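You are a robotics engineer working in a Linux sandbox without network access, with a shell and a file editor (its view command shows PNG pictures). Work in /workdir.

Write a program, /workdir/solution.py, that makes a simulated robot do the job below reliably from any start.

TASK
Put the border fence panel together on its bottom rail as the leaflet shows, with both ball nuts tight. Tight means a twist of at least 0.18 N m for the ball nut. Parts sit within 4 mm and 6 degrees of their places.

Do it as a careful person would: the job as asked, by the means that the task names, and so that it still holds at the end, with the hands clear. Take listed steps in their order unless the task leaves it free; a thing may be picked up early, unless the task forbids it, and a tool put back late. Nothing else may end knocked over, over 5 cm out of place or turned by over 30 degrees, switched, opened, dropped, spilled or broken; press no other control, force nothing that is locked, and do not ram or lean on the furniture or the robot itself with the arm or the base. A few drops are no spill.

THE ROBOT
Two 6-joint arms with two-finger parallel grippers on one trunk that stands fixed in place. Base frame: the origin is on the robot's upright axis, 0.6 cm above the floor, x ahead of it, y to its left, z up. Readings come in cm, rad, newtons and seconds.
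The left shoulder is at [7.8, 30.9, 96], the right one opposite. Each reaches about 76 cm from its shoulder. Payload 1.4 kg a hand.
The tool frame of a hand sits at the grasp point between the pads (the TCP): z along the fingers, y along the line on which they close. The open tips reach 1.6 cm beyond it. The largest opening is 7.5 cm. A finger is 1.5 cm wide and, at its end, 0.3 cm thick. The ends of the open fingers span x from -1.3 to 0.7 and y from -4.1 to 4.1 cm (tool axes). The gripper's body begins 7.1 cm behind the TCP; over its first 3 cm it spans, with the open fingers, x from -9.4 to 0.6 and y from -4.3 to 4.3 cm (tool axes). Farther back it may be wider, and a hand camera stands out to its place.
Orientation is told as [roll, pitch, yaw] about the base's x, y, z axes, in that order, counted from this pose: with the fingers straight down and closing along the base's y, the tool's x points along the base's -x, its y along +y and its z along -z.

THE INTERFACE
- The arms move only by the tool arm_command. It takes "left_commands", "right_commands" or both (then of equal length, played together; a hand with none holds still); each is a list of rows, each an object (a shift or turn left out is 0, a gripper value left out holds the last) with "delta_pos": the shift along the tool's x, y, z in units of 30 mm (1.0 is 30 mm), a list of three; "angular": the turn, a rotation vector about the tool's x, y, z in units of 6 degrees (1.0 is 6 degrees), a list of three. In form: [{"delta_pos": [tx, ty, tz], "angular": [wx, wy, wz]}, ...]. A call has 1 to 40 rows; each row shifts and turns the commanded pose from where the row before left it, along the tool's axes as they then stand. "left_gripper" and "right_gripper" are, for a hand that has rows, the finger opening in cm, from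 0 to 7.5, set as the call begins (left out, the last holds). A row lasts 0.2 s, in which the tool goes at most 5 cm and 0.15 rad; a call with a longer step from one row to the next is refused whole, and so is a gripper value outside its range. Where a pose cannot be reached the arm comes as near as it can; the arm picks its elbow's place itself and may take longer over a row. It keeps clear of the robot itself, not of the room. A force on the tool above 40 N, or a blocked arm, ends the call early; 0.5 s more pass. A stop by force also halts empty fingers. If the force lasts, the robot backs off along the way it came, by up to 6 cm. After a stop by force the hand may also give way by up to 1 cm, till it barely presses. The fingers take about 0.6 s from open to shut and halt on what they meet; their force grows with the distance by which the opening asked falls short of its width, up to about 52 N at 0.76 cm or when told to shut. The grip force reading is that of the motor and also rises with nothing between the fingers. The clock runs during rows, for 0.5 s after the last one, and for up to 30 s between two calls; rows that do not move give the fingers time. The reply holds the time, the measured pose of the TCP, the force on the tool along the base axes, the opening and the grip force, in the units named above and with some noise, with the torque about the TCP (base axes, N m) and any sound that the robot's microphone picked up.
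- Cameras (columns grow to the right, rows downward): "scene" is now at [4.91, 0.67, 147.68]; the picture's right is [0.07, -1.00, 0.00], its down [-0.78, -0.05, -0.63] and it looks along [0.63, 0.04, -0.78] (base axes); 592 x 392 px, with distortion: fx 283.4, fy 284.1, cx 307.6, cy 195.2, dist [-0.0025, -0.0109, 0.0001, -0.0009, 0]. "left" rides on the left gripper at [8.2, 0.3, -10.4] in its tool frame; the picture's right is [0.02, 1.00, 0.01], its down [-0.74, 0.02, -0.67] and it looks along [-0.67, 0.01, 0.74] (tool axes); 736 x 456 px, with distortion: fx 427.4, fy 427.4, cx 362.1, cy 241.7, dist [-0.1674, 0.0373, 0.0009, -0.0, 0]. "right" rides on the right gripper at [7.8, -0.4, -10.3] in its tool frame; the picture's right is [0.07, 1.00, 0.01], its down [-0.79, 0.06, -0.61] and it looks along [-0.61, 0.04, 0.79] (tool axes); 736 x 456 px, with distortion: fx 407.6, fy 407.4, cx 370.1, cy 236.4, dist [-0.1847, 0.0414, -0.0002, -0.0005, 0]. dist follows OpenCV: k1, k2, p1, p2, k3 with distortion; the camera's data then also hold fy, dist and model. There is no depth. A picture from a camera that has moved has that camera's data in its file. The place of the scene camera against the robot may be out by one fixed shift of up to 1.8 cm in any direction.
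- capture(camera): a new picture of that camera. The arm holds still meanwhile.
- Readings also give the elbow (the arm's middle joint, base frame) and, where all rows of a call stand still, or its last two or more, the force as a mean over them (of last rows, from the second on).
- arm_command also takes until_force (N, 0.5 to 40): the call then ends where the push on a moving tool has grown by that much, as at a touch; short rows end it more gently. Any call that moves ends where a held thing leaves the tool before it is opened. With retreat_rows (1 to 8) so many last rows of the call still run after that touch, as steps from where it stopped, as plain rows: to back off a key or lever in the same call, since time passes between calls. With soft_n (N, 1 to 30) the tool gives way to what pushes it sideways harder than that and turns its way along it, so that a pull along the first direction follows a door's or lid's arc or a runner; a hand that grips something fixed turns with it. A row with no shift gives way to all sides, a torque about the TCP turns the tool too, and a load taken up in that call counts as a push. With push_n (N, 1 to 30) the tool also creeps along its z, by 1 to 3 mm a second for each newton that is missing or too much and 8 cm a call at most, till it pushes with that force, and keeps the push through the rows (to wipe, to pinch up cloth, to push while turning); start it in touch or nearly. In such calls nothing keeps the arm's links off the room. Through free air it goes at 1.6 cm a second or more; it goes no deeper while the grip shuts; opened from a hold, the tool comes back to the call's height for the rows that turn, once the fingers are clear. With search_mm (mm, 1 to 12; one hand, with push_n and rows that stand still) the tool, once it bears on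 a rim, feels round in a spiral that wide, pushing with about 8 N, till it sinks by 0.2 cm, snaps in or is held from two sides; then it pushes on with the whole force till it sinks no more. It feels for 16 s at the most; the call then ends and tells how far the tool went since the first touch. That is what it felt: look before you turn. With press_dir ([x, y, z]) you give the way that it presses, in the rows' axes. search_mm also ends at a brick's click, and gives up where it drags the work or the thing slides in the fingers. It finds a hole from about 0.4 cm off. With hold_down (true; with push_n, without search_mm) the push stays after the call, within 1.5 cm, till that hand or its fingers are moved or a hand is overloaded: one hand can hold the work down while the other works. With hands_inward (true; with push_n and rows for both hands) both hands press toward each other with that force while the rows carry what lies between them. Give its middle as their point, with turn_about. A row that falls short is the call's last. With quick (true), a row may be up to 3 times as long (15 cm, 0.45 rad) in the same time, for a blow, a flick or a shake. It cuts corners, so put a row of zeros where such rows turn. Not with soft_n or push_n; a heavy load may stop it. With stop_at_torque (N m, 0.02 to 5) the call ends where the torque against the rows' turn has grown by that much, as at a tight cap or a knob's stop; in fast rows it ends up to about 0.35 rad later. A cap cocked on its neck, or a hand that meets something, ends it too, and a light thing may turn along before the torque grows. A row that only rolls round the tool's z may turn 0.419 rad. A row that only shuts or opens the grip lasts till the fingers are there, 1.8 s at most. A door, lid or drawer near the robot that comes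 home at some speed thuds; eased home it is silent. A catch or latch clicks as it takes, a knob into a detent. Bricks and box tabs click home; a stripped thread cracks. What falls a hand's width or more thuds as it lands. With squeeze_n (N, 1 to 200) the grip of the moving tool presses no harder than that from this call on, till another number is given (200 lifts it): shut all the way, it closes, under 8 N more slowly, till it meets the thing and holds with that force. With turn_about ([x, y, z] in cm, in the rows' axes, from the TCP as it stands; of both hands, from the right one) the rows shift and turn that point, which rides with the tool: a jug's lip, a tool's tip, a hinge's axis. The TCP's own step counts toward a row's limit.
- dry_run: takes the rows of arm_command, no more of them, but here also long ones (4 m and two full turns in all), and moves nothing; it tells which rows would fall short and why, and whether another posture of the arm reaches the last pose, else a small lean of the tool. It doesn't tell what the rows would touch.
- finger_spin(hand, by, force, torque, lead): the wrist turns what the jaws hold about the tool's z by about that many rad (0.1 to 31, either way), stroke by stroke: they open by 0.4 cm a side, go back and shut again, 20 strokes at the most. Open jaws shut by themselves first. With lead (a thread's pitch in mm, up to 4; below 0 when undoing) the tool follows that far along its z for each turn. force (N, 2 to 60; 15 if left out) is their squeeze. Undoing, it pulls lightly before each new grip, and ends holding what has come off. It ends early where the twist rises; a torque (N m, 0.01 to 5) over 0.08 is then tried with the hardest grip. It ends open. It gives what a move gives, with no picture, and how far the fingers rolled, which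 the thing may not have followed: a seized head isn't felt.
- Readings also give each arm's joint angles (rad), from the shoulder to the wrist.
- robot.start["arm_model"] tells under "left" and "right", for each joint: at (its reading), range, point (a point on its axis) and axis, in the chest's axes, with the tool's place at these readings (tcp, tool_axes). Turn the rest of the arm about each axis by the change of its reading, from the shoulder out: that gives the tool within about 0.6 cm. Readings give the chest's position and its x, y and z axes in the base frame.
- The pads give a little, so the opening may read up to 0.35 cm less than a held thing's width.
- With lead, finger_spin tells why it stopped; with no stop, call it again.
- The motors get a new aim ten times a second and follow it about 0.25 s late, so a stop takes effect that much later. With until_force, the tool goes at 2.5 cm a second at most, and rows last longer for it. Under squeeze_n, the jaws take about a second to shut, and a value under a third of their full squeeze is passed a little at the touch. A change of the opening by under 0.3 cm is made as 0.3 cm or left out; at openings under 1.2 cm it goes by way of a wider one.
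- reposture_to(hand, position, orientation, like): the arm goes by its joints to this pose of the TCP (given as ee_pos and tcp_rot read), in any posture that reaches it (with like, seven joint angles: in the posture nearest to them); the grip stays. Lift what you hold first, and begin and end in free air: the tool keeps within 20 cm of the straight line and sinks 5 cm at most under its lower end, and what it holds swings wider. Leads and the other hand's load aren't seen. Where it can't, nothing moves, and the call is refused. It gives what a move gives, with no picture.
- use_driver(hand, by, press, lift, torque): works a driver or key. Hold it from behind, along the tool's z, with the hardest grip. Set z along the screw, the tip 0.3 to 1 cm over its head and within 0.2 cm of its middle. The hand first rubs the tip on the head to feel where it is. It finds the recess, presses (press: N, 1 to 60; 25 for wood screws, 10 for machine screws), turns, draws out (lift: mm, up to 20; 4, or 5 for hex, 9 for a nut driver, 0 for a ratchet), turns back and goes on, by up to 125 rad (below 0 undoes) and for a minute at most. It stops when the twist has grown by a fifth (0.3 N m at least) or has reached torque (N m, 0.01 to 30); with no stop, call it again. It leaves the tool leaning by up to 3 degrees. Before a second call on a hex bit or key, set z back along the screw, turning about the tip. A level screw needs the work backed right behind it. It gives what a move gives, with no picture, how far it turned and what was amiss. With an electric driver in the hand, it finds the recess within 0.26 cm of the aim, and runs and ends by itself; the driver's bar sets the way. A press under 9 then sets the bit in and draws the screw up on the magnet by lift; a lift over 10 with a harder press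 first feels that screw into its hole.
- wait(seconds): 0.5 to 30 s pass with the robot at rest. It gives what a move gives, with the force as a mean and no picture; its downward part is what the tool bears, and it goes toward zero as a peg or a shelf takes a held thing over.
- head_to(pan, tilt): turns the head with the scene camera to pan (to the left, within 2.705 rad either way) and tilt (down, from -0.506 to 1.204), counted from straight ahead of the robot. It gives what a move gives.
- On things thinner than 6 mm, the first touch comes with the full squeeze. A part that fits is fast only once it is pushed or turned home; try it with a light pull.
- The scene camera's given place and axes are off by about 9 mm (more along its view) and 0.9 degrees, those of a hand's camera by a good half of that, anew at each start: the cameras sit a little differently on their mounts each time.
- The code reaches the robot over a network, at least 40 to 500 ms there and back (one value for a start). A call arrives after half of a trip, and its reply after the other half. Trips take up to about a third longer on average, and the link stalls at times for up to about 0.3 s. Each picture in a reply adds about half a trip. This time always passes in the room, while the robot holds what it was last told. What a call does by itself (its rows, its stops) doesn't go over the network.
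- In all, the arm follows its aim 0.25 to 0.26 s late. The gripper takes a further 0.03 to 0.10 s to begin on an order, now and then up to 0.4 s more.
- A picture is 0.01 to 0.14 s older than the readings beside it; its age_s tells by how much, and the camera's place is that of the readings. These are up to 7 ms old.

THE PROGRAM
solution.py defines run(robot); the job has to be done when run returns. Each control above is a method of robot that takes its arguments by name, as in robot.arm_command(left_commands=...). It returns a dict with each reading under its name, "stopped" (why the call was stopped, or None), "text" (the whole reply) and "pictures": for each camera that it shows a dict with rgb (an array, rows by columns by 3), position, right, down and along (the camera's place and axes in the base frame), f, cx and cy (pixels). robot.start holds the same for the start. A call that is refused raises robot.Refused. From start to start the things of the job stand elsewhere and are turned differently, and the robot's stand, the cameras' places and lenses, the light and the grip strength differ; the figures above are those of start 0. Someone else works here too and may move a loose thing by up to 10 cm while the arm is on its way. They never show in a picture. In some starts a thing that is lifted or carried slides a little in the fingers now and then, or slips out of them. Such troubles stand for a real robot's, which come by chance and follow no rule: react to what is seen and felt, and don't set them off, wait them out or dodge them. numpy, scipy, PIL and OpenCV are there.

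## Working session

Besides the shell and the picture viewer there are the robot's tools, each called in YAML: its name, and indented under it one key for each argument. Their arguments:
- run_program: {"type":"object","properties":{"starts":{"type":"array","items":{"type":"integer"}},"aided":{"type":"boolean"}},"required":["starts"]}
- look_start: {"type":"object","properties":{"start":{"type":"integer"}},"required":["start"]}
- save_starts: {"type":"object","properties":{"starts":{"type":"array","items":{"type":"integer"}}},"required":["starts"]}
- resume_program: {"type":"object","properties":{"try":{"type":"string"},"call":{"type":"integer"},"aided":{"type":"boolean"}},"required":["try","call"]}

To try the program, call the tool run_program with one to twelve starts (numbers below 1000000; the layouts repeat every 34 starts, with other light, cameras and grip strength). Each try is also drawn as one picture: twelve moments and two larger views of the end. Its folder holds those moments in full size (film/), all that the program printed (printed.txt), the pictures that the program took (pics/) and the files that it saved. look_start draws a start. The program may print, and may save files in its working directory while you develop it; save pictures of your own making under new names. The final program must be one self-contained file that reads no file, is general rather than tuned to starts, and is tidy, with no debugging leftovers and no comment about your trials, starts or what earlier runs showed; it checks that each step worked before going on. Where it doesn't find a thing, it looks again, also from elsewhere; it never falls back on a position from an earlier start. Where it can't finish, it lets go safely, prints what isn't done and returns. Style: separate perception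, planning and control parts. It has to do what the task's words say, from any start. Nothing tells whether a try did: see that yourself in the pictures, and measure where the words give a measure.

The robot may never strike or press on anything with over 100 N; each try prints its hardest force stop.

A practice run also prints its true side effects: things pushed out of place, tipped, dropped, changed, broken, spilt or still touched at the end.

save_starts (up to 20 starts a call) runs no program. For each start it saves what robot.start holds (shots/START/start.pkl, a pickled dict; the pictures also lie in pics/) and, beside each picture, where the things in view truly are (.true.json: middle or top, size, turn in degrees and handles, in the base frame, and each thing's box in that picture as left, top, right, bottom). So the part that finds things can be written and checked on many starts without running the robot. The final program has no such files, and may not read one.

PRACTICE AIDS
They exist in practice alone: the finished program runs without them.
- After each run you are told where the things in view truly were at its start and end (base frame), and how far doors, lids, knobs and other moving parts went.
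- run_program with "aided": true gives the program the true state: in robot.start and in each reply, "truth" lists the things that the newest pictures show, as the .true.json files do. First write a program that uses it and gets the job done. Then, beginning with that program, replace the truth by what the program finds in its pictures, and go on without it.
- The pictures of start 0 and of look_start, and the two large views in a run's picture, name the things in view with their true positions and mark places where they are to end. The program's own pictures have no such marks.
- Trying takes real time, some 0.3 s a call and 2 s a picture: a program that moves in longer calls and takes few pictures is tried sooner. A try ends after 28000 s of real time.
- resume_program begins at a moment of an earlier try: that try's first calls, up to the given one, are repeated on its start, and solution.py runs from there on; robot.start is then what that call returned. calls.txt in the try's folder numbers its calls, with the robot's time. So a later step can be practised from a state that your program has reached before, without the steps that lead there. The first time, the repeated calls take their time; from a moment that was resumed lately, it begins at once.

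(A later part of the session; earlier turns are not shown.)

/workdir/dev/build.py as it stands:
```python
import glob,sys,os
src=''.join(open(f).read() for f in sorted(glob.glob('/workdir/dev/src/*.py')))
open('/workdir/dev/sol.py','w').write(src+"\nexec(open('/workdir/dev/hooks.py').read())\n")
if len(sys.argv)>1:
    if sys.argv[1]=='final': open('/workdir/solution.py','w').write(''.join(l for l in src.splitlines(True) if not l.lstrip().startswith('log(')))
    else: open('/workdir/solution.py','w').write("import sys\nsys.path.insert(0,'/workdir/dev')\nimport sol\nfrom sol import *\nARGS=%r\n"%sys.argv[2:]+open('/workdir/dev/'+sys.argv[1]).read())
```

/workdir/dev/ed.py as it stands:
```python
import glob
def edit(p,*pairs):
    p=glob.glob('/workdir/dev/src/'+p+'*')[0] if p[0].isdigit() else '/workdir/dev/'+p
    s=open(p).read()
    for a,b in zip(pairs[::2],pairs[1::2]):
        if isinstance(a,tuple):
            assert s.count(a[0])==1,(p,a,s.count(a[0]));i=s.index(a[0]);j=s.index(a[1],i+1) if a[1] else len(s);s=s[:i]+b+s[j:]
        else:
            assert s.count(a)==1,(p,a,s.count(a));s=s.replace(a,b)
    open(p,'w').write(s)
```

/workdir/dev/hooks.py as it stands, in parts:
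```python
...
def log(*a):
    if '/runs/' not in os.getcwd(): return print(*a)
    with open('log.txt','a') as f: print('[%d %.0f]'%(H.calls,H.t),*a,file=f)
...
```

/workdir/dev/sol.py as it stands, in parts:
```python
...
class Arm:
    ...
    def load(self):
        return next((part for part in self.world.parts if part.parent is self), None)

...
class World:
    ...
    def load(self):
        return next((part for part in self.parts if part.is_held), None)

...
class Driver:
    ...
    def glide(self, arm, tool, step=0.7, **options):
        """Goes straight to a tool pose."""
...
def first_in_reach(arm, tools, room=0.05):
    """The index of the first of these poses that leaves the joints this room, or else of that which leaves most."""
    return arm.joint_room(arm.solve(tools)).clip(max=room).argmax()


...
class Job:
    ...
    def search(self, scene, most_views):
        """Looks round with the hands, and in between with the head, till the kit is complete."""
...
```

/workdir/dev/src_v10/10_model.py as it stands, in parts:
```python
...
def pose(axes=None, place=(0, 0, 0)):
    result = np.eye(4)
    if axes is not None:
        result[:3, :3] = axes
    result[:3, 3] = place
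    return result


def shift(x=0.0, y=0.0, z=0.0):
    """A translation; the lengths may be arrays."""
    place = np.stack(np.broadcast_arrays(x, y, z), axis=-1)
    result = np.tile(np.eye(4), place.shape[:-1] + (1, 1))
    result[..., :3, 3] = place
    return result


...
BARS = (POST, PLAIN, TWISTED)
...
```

View /workdir/tmp/a.png

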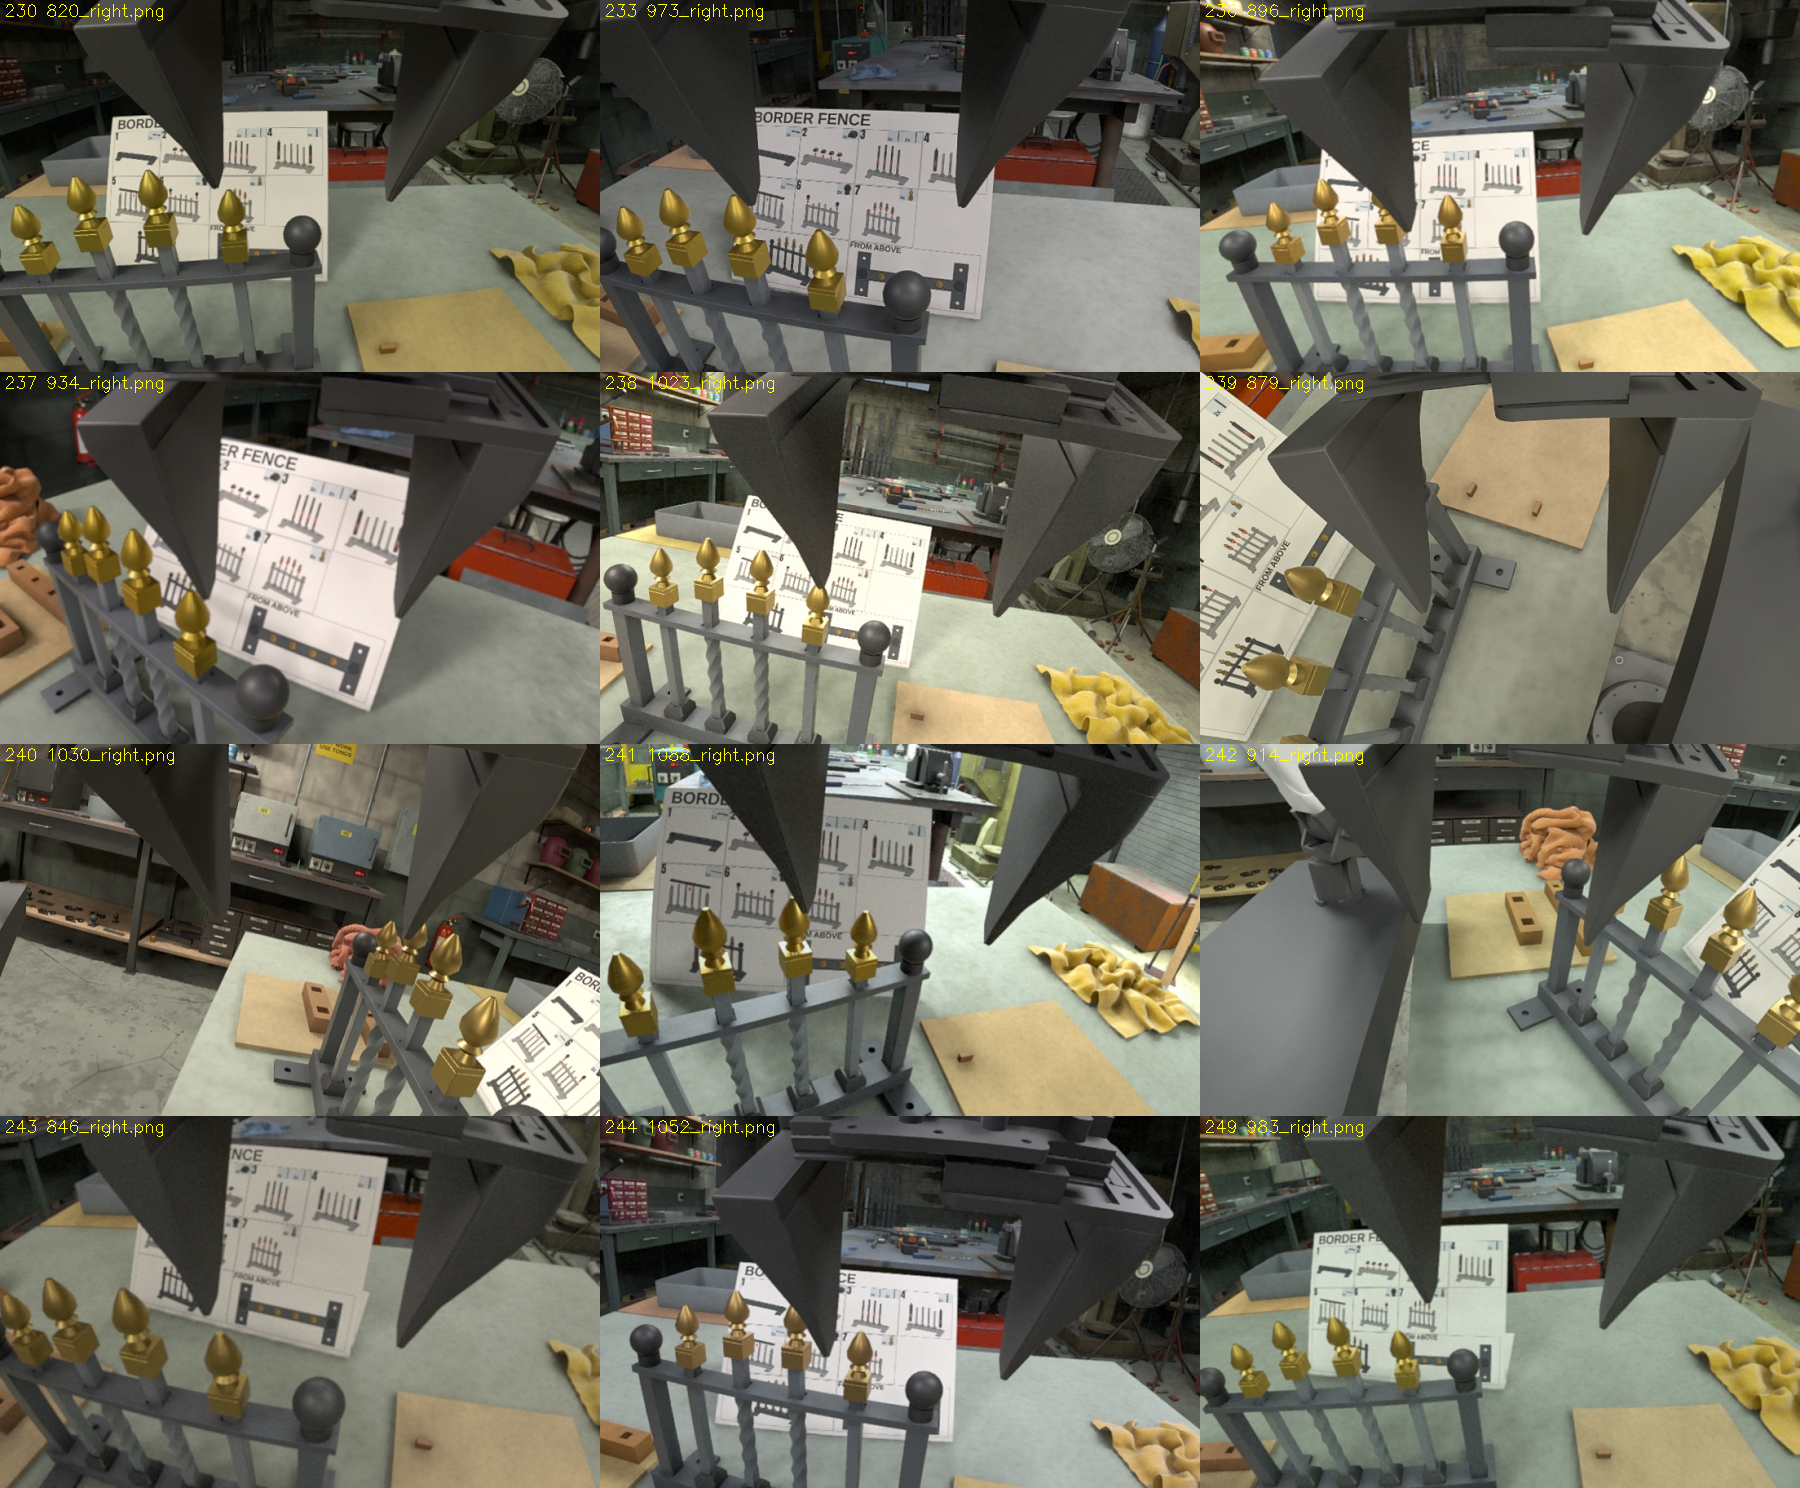

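```bash
cd /workdir/dev; grep -n "^def shift" -A10 src/10_model.py; python3 - <<'E'
from ed import edit
edit('70', '''        """Raises the load, by stages if it comes out of a hole in which it may jam. Tells whether it came."""
        start, heights = arm.pose, [rise]
        if arm.load.kind in BARS:
            rises = rise + np.array([2.4, 1.2, 0])
            heights = [1.8, rises[first_in_reach(arm, shift(z=rises) @ start)]]
        for height in heights:
            self.driver.glide(arm, shift(z=height) @ start, free=height >= rise)
            log('   lift %.1f' % height, (arm.pose - start)[:3, 3], arm.force)
            if arm.pose[2, 3] - start[2, 3] < 0.85 * height - 1.1:
                self.driver.glide(arm, start, free=False)
                return False
        return True
''', '''        """Raises the load, by stages if it comes out of a hole in which it may jam. Tells whether it came.
        A bar that jams draws the hand aside, and is freed by a pull that leans the other way."""
        start, heights, pulls = arm.pose, [rise], 1
        if arm.load.kind in BARS:
            rises = rise + np.array([2.4, 1.2, 0])
            heights, pulls = [1.8, rises[first_in_reach(arm, shift(z=rises) @ start)]], 3
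        for height in heights:
            moved = np.zeros(3)
            for _ in range(pulls):
                self.driver.glide(arm, shift(*-moved[:2].clip(-0.4, 0.4), height) @ start, free=height >= rise)
                moved = (arm.pose - start)[:3, 3]
                log('   lift %.1f' % height, moved, arm.force)
                if moved[Z] > 0.85 * height - 1.1:
                    break
            else:
                self.driver.glide(arm, start, free=False)
                return False
        return True
''')
E
ls ../runs/063_start244/ck_2* ../runs/063_start241/ck_4*; python3 build.py e7.py post 2 063_start238/ck_280.pkl,063_start244/ck_290.pkl; head -c 400 ../solution.py; sed -n 278,283p ../runs/063_start238/calls.txt | cut -c1-200
```

```text
40:def shift(x=0.0, y=0.0, z=0.0):
41-    """A translation; the lengths may be arrays."""
42-    place = np.stack(np.broadcast_arrays(x, y, z), axis=-1)
43-    result = np.tile(np.eye(4), place.shape[:-1] + (1, 1))
44-    result[..., :3, 3] = place
45-    return result
46-
47-
48-def turn(axis, angle):
49-    """Rotation about a coordinate axis; the angle may be an array."""
50-    i, j = (axis + 1) % 3, (axis + 2) % 3
../runs/063_start241/ck_407.pkl
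../runs/063_start241/ck_418.pkl
../runs/063_start241/ck_428.pkl
../runs/063_start241/ck_444.pkl
../runs/063_start241/ck_464.pkl
../runs/063_start241/ck_480.pkl
../runs/063_start241/ck_493.pkl
../runs/063_start244/ck_207.pkl
../runs/063_start244/ck_226.pkl
../runs/063_start244/ck_237.pkl
../runs/063_start244/ck_258.pkl
../runs/063_start244/ck_272.pkl
../runs/063_start244/ck_290.pkl
import sys
sys.path.insert(0,'/workdir/dev')
import sol
from sol import *
ARGS=['post', '2', '063_start238/ck_280.pkl,063_start244/ck_290.pkl']
import traceback
def run(robot):
    robot=Spy(robot);stop=dict(a.split(':') for a in ARGS[0].split(',')).get(str(start_no()),'none') if ':' in ARGS[0] else ARGS[0];most=int(ARGS[1])
    if len(ARGS)>2:
        j=restore('/workdir/runs/'+[a for a in ARGS[2278 530.6 s arm_command
279 531.4 s arm_command
280 531.5 s capture
281 532.1 s capture
282 539.1 s arm_command
283 539.8 s arm_command
```

resume_program:
  try: "063_start238"
  call: 280
  aided: true

```text
start 238: the program ran to its end; ended at 598 s after 37 calls; force stops 0; side effects: none; picture: runs/064_start238/film.png
truly, at the start (base frame, cm): bottom rail middle [50.9, -12.8, 75.2], turned -84.0 degrees; picket shoe middle [30.6, 14.3, 74.2], turned 107.0 degrees; plain picket middle [50.2, 31.3, 83.9], turned 109.0 degrees; bud finial middle [70.7, -47.1, 77.2], turned 152.0 degrees; picket shoe middle [34.0, 2.3, 74.2], turned 1.0 degrees; twisted picket middle [54.0, 27.0, 84.9], turned 108.0 degrees; bud finial middle [45.7, -62.2, 76.4], turned -165.0 degrees; picket shoe middle [37.2, -5.4, 74.2], turned 144.0 degrees; twisted picket middle [55.7, 21.5, 84.9], turned -78.0 degrees; bud finial middle [57.5, -42.0, 77.2], turned -157.0 degrees; picket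 shoe middle [46.5, 30.4, 75.1], turned -1.0 degrees; plain picket middle [57.5, 16.1, 83.9], turned 107.0 degrees; bud finial middle [40.1, -19.7, 76.4], turned 176.0 degrees; end post middle [44.7, 25.1, 83.2], turned -161.0 degrees; end post middle [47.1, 17.6, 83.2], turned -72.0 degrees; punched top rail middle [59.0, -36.2, 75.5], turned -143.0 degrees
truly, at the end (base frame, cm): bottom rail middle [50.9, -12.8, 75.2], turned -84.0 degrees; picket shoe middle [51.2, -15.6, 77.8], turned 5.0 degrees; plain picket middle [50.0, -4.6, 84.2], turned 96.0 degrees; bud finial middle [70.7, -47.1, 77.2], turned 152.0 degrees; picket shoe middle [50.6, -10.1, 77.8], turned -83.0 degrees; twisted picket middle [50.6, -10.1, 85.2], turned 96.0 degrees; bud finial middle [45.7, -62.2, 76.4], turned -165.0 degrees; picket shoe middle [50.0, -4.6, 77.8], turned 96.0 degrees; twisted picket middle [51.2, -15.6, 85.2], turned -84.0 degrees; bud finial middle [57.5, -42.0, 77.2], turned -157.0 degrees; picket shoe middle [51.8, -21.1, 77.8], turned 6.0 degrees; plain picket middle [51.8, -21.1, 84.2], turned 96.0 degrees; bud finial middle [40.1, -19.7, 76.4], turned 176.0 degrees; end post middle [44.7, 25.1, 83.2], turned -161.0 degrees; end post middle [47.1, 17.6, 83.2], turned -72.0 degrees; punched top rail middle [59.0, -36.2, 75.5], turned -143.0 degrees
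```

```bash
cd /workdir/dev; grep -E "MOVE|SETBACK|lift|PUT|!!" ../runs/064_start238/log.txt | cut -c1-170
```

```text
[281 0] MOVE twisted picket left [55.93 21.51 85.07] cost 1.1 hold [-0.   -0.4  18.36] tilt 82 open 2.8 2.8
[289 546]    lift 1.8 [ 0.04 -0.01  1.6 ] [ 1.1  0.4 -5.1]
[290 549]    lift 7.4 [-0.07  0.14  7.09] [-1.2  0.2 -4.5]
[292 550] MOVE twisted picket left [55.5  21.69 92.19] cost 0.9 hold [-0.   -0.38 18.29] tilt 84 open 2.3 2.8
[314 582] PUT twisted picket (2.8, np.float64(0.5)) true [ 2.85  0.01 11.95] yaw 0 tilt 0 | believed [ 2.87  0.04 11.94] yaw -0.5 lean 0.4
```

resume_program:
  try: "063_start244"
  call: 290
  aided: true

```text
start 244: the program ran to its end; ended at 611 s after 38 calls; force stops 0; side effects: none; picture: runs/065_start244/film.png
truly, at the start (base frame, cm): bottom rail middle [46.8, -0.5, 76.4], turned -92.0 degrees; picket shoe middle [49.0, 18.5, 76.0], turned -108.0 degrees; plain picket middle [50.0, 41.8, 85.5], turned -2.0 degrees; bud finial middle [49.9, -18.8, 77.6], turned 88.0 degrees; picket shoe middle [42.3, 23.4, 76.3], turned 111.0 degrees; twisted picket middle [50.4, 35.9, 86.5], turned 8.0 degrees; bud finial middle [55.9, -30.7, 78.5], turned 8.0 degrees; picket shoe middle [43.6, 42.8, 76.3], turned -155.0 degrees; twisted picket middle [50.7, 29.9, 86.5], turned -89.0 degrees; bud finial middle [40.8, -31.2, 78.5], turned -60.0 degrees; picket shoe middle [54.4, 34.4, 76.3], turned 93.0 degrees; plain picket middle [51.1, 24.0, 85.5], turned 4.0 degrees; bud finial middle [34.7, -8.5, 77.6], turned 177.0 degrees; end post middle [40.6, 36.4, 84.7], turned 5.0 degrees; end post middle [41.1, 28.2, 84.7], turned 95.0 degrees; punched top rail middle [44.7, -23.7, 76.9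], turned -6.0 degrees
truly, at the end (base frame, cm): bottom rail middle [46.8, -0.5, 76.4], turned -92.0 degrees; picket shoe middle [46.9, 2.4, 79.1], turned 179.0 degrees; plain picket middle [47.1, 8.1, 85.8], turned -2.0 degrees; bud finial middle [49.9, -18.8, 77.6], turned 88.0 degrees; picket shoe middle [46.8, -3.5, 79.1], turned -1.0 degrees; twisted picket middle [46.7, -3.4, 86.8], turned -2.0 degrees; bud finial middle [55.9, -30.7, 78.5], turned 8.0 degrees; picket shoe middle [47.1, 8.0, 79.1], turned -2.0 degrees; twisted picket middle [46.9, 2.4, 86.8], turned -92.0 degrees; bud finial middle [40.8, -31.2, 78.5], turned -60.0 degrees; picket shoe middle [46.6, -9.2, 79.1], turned -1.0 degrees; plain picket middle [46.6, -9.1, 85.8], turned -2.0 degrees; bud finial middle [34.7, -8.5, 77.6], turned 177.0 degrees; end post middle [39.7, 36.7, 84.7], turned 3.0 degrees; end post middle [39.9, 28.5, 84.7], turned 93.0 degrees; punched top rail middle [44.7, -23.7, 76.9], turned -6.0 degrees
```

```bash
cd /workdir/dev; grep -E "MOVE|SETBACK|lift|PUT|!!" ../runs/065_start244/log.txt | cut -c1-170
```

```text
[291 0] MOVE twisted picket left [50.4  35.88 86.61] cost 0.0 hold [ 0.   -0.26 17.52] tilt 40 open 2.8 2.8
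[303 563]    lift 1.8 [-0.94  0.11  0.15] [-3.1 -0.5 -6.5]
[304 565]    lift 1.8 [-0.89  0.01  0.72] [-1.4  1.  -5.2]
[305 568]    lift 7.4 [-0.06 -0.23  7.33] [ 4.2  1.4 -2. ]
[307 568] MOVE twisted picket left [50.6  35.74 93.97] cost 0.0 hold [-0.01 -0.28 17.51] tilt 38 open 2.4 2.8
[326 599] PUT twisted picket (2.8, np.float64(0.09)) true [ 2.83  0.   11.9 ] yaw 0 tilt 0 | believed [ 2.79 -0.02 11.96] yaw -0.6 lean 0.2
```

```bash
cd /workdir/dev; python3 - <<'E'
import re,glob,numpy as np,collections
d=collections.defaultdict(list)
for f in glob.glob('/workdir/runs/063_*/log.txt'):
    for l in open(f):
        m=re.search(r'lift ([\d.]+) \[([^\]]*)\] \[([^\]]*)\]',l)
        if m: d[float(m[1])].append([*map(float,m[2].split()),*map(float,m[3].split())])
for h,v in sorted(d.items()):
    v=np.array(v);print(h,len(v),np.sort(v[:,2])[:14],v[:,2].max(),'side',np.sort(np.hypot(v[:,0],v[:,1]))[-8:].round(2))
E
ls ../runs/065_start244/ ../runs/065_start244/film; head -c 600 ../runs/065_start244/joints.txt
```

```text
1.8 86 [0.07 0.12 0.12 0.14 0.15 0.15 1.03 1.39 1.47 1.48 1.5  1.5  1.51 1.52] 2.44 side [0.27 0.3  0.31 0.39 0.4  0.4  0.41 0.79]
3.5 155 [2.72 2.75 2.84 2.98 2.98 2.99 2.99 3.01 3.01 3.02 3.02 3.05 3.06 3.09] 3.8 side [0.33 0.33 0.33 0.34 0.35 0.36 0.38 0.42]
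7.4 80 [6.77 6.85 6.92 6.96 7.   7.01 7.01 7.04 7.05 7.08 7.11 7.11 7.11 7.12] 8.06 side [0.26 0.28 0.28 0.3  0.31 0.33 0.34 1.15]
../runs/065_start244/:
calls.txt
ck_307.pkl
ck_326.pkl
film
film.png
joints.txt
log.txt
p065_291s.jpg
p066_294l.jpg
p067_307l.jpg
p068_311l.jpg
p069_314r.jpg
p070_326l.jpg
pics
printed.txt
raw
solution.py

../runs/065_start244/film:
00_0s.png
01_26s.png
02_54s.png
03_84s.png
04_130s.png
05_172s.png
06_213s.png
07_272s.png
08_341s.png
09_433s.png
10_538s.png
11_611s.png
292 551.4 left - 2.81 0.1609 0.0754 0.3452 0.4120 -0.0698 0.0157 -0.0012 0.0160 0.0035 -0.0029 -0.0054 -0.0029 -1.0000 1.0000 1.0000 -1.0000 -1.0000 -1.0000 1.8000 -0.6000 3.8000 0.0100 0.1000 0.0700
293 552.2 left - 2.81 0.1595 0.0753 0.3453 0.4121 -0.0696 0.0157 -0.0016 0.0136 0.0059 -0.0067 -0.0066 -0.0041 -1.0000 1.0000 1.0000 -1.0000 -1.0000 -1.0000 -0.3000 -0.4400 1.8900 0.0300 0.0600 0.0100
295 554.2 left - 2.81 0.2265 0.1097 0.3032 0.4662 -0.2338 0.2341 0.0051 0.0070 -0.0062 0.0033 -0.0115 0.0059 1.0000 1.0000 -1.0000 1.0000 -1.0000 1.0000 -3.9000 -1.8000 -1.6000 0.0300 -0.0800 0.0800
```

View /workdir/runs/065_start244/film.png

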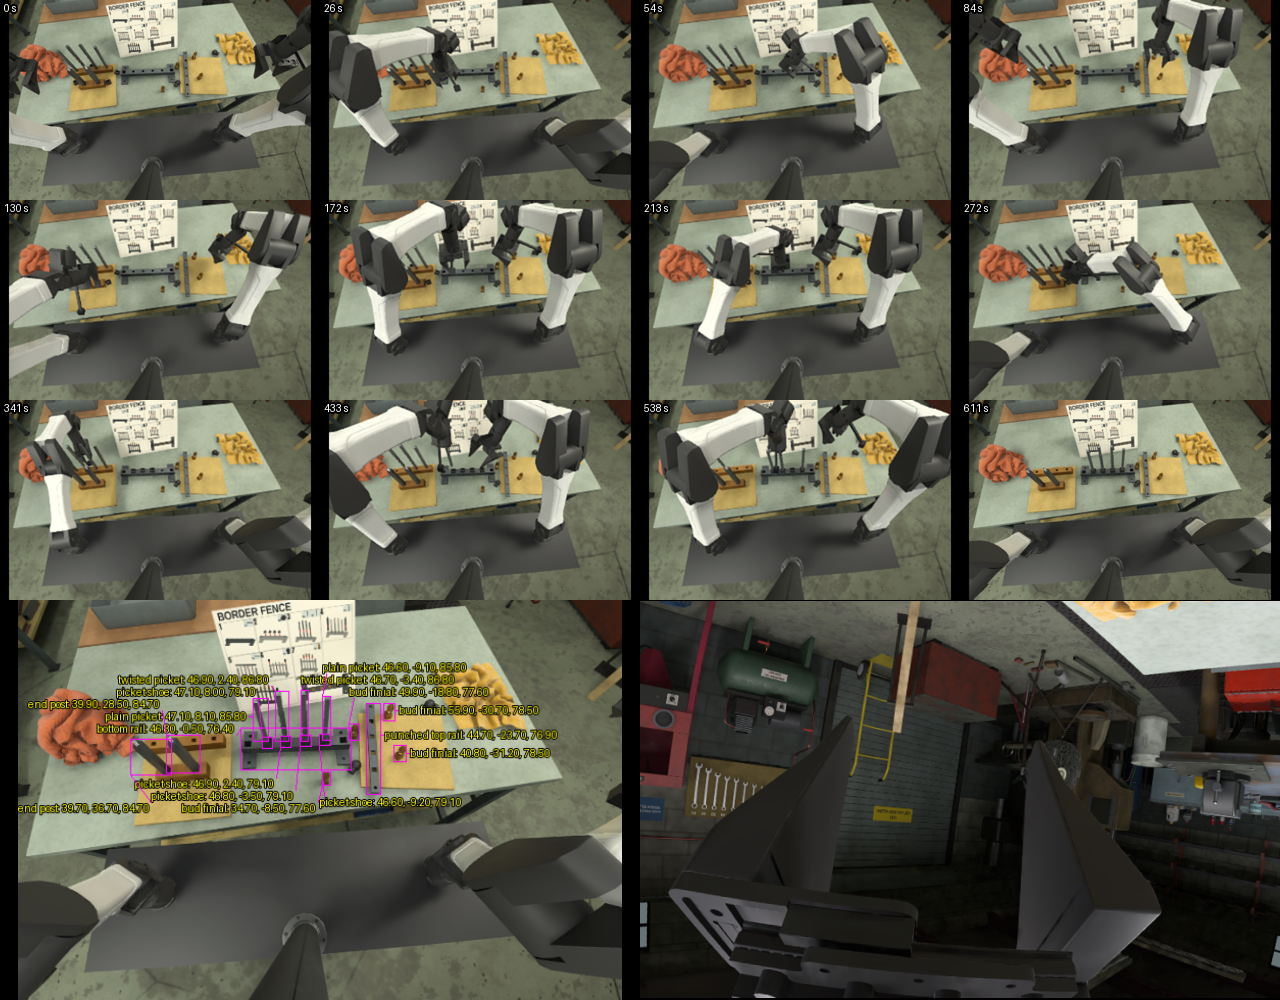

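```bash
cd /workdir/dev; python3 - <<'E'
from ed import edit
edit('70','moved[Z] > 0.85 * height - 1.1','moved[Z] > 0.85 * height - 0.6')
E
python3 build.py final; cp ../solution.py final_v11.py; rm -rf src_v11; cp -r src src_v11
cd ..; python3 -c "import solution; print('ok')"; diff dev/final_v10.py solution.py; grep -nE "log\(|truth|open\(|pickle|TODO" solution.py | head; awk 'length>125' solution.py | wc -l
```

```text
ok
3093,3094c3093,3095
<         """Raises the load, by stages if it comes out of a hole in which it may jam. Tells whether it came."""
<         start, heights = arm.pose, [rise]
---
>         """Raises the load, by stages if it comes out of a hole in which it may jam. Tells whether it came.
>         A bar that jams draws the hand aside, and is freed by a pull that leans the other way."""
>         start, heights, pulls = arm.pose, [rise], 1
3097c3098
<             heights = [1.8, rises[first_in_reach(arm, shift(z=rises) @ start)]]
---
>             heights, pulls = [1.8, rises[first_in_reach(arm, shift(z=rises) @ start)]], 3
3099,3100c3100,3106
<             self.driver.glide(arm, shift(z=height) @ start, free=height >= rise)
<             if arm.pose[2, 3] - start[2, 3] < 0.85 * height - 1.1:
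---
>             moved = np.zeros(3)
>             for _ in range(pulls):
>                 self.driver.glide(arm, shift(*-moved[:2].clip(-0.4, 0.4), height) @ start, free=height >= rise)
>                 moved = (arm.pose - start)[:3, 3]
>                 if moved[Z] > 0.85 * height - 0.6:
>                     break
>             else:
3481a3488,3489
>             if move.target.seat and move.target.seat not in ready_steps(self.world)[0]:
>                 print(f"Fitting the {move.part.kind.name} ahead of its turn, as what is due cannot be got at yet.")
1338:        light = np.log(picture.sample(pixels) + 15)
2345:                cost = holds.drawbacks[0] + 0.15 * norm(end.pose[:3, 3] - self.part.point()) + 6 - np.log(onward)
0
```

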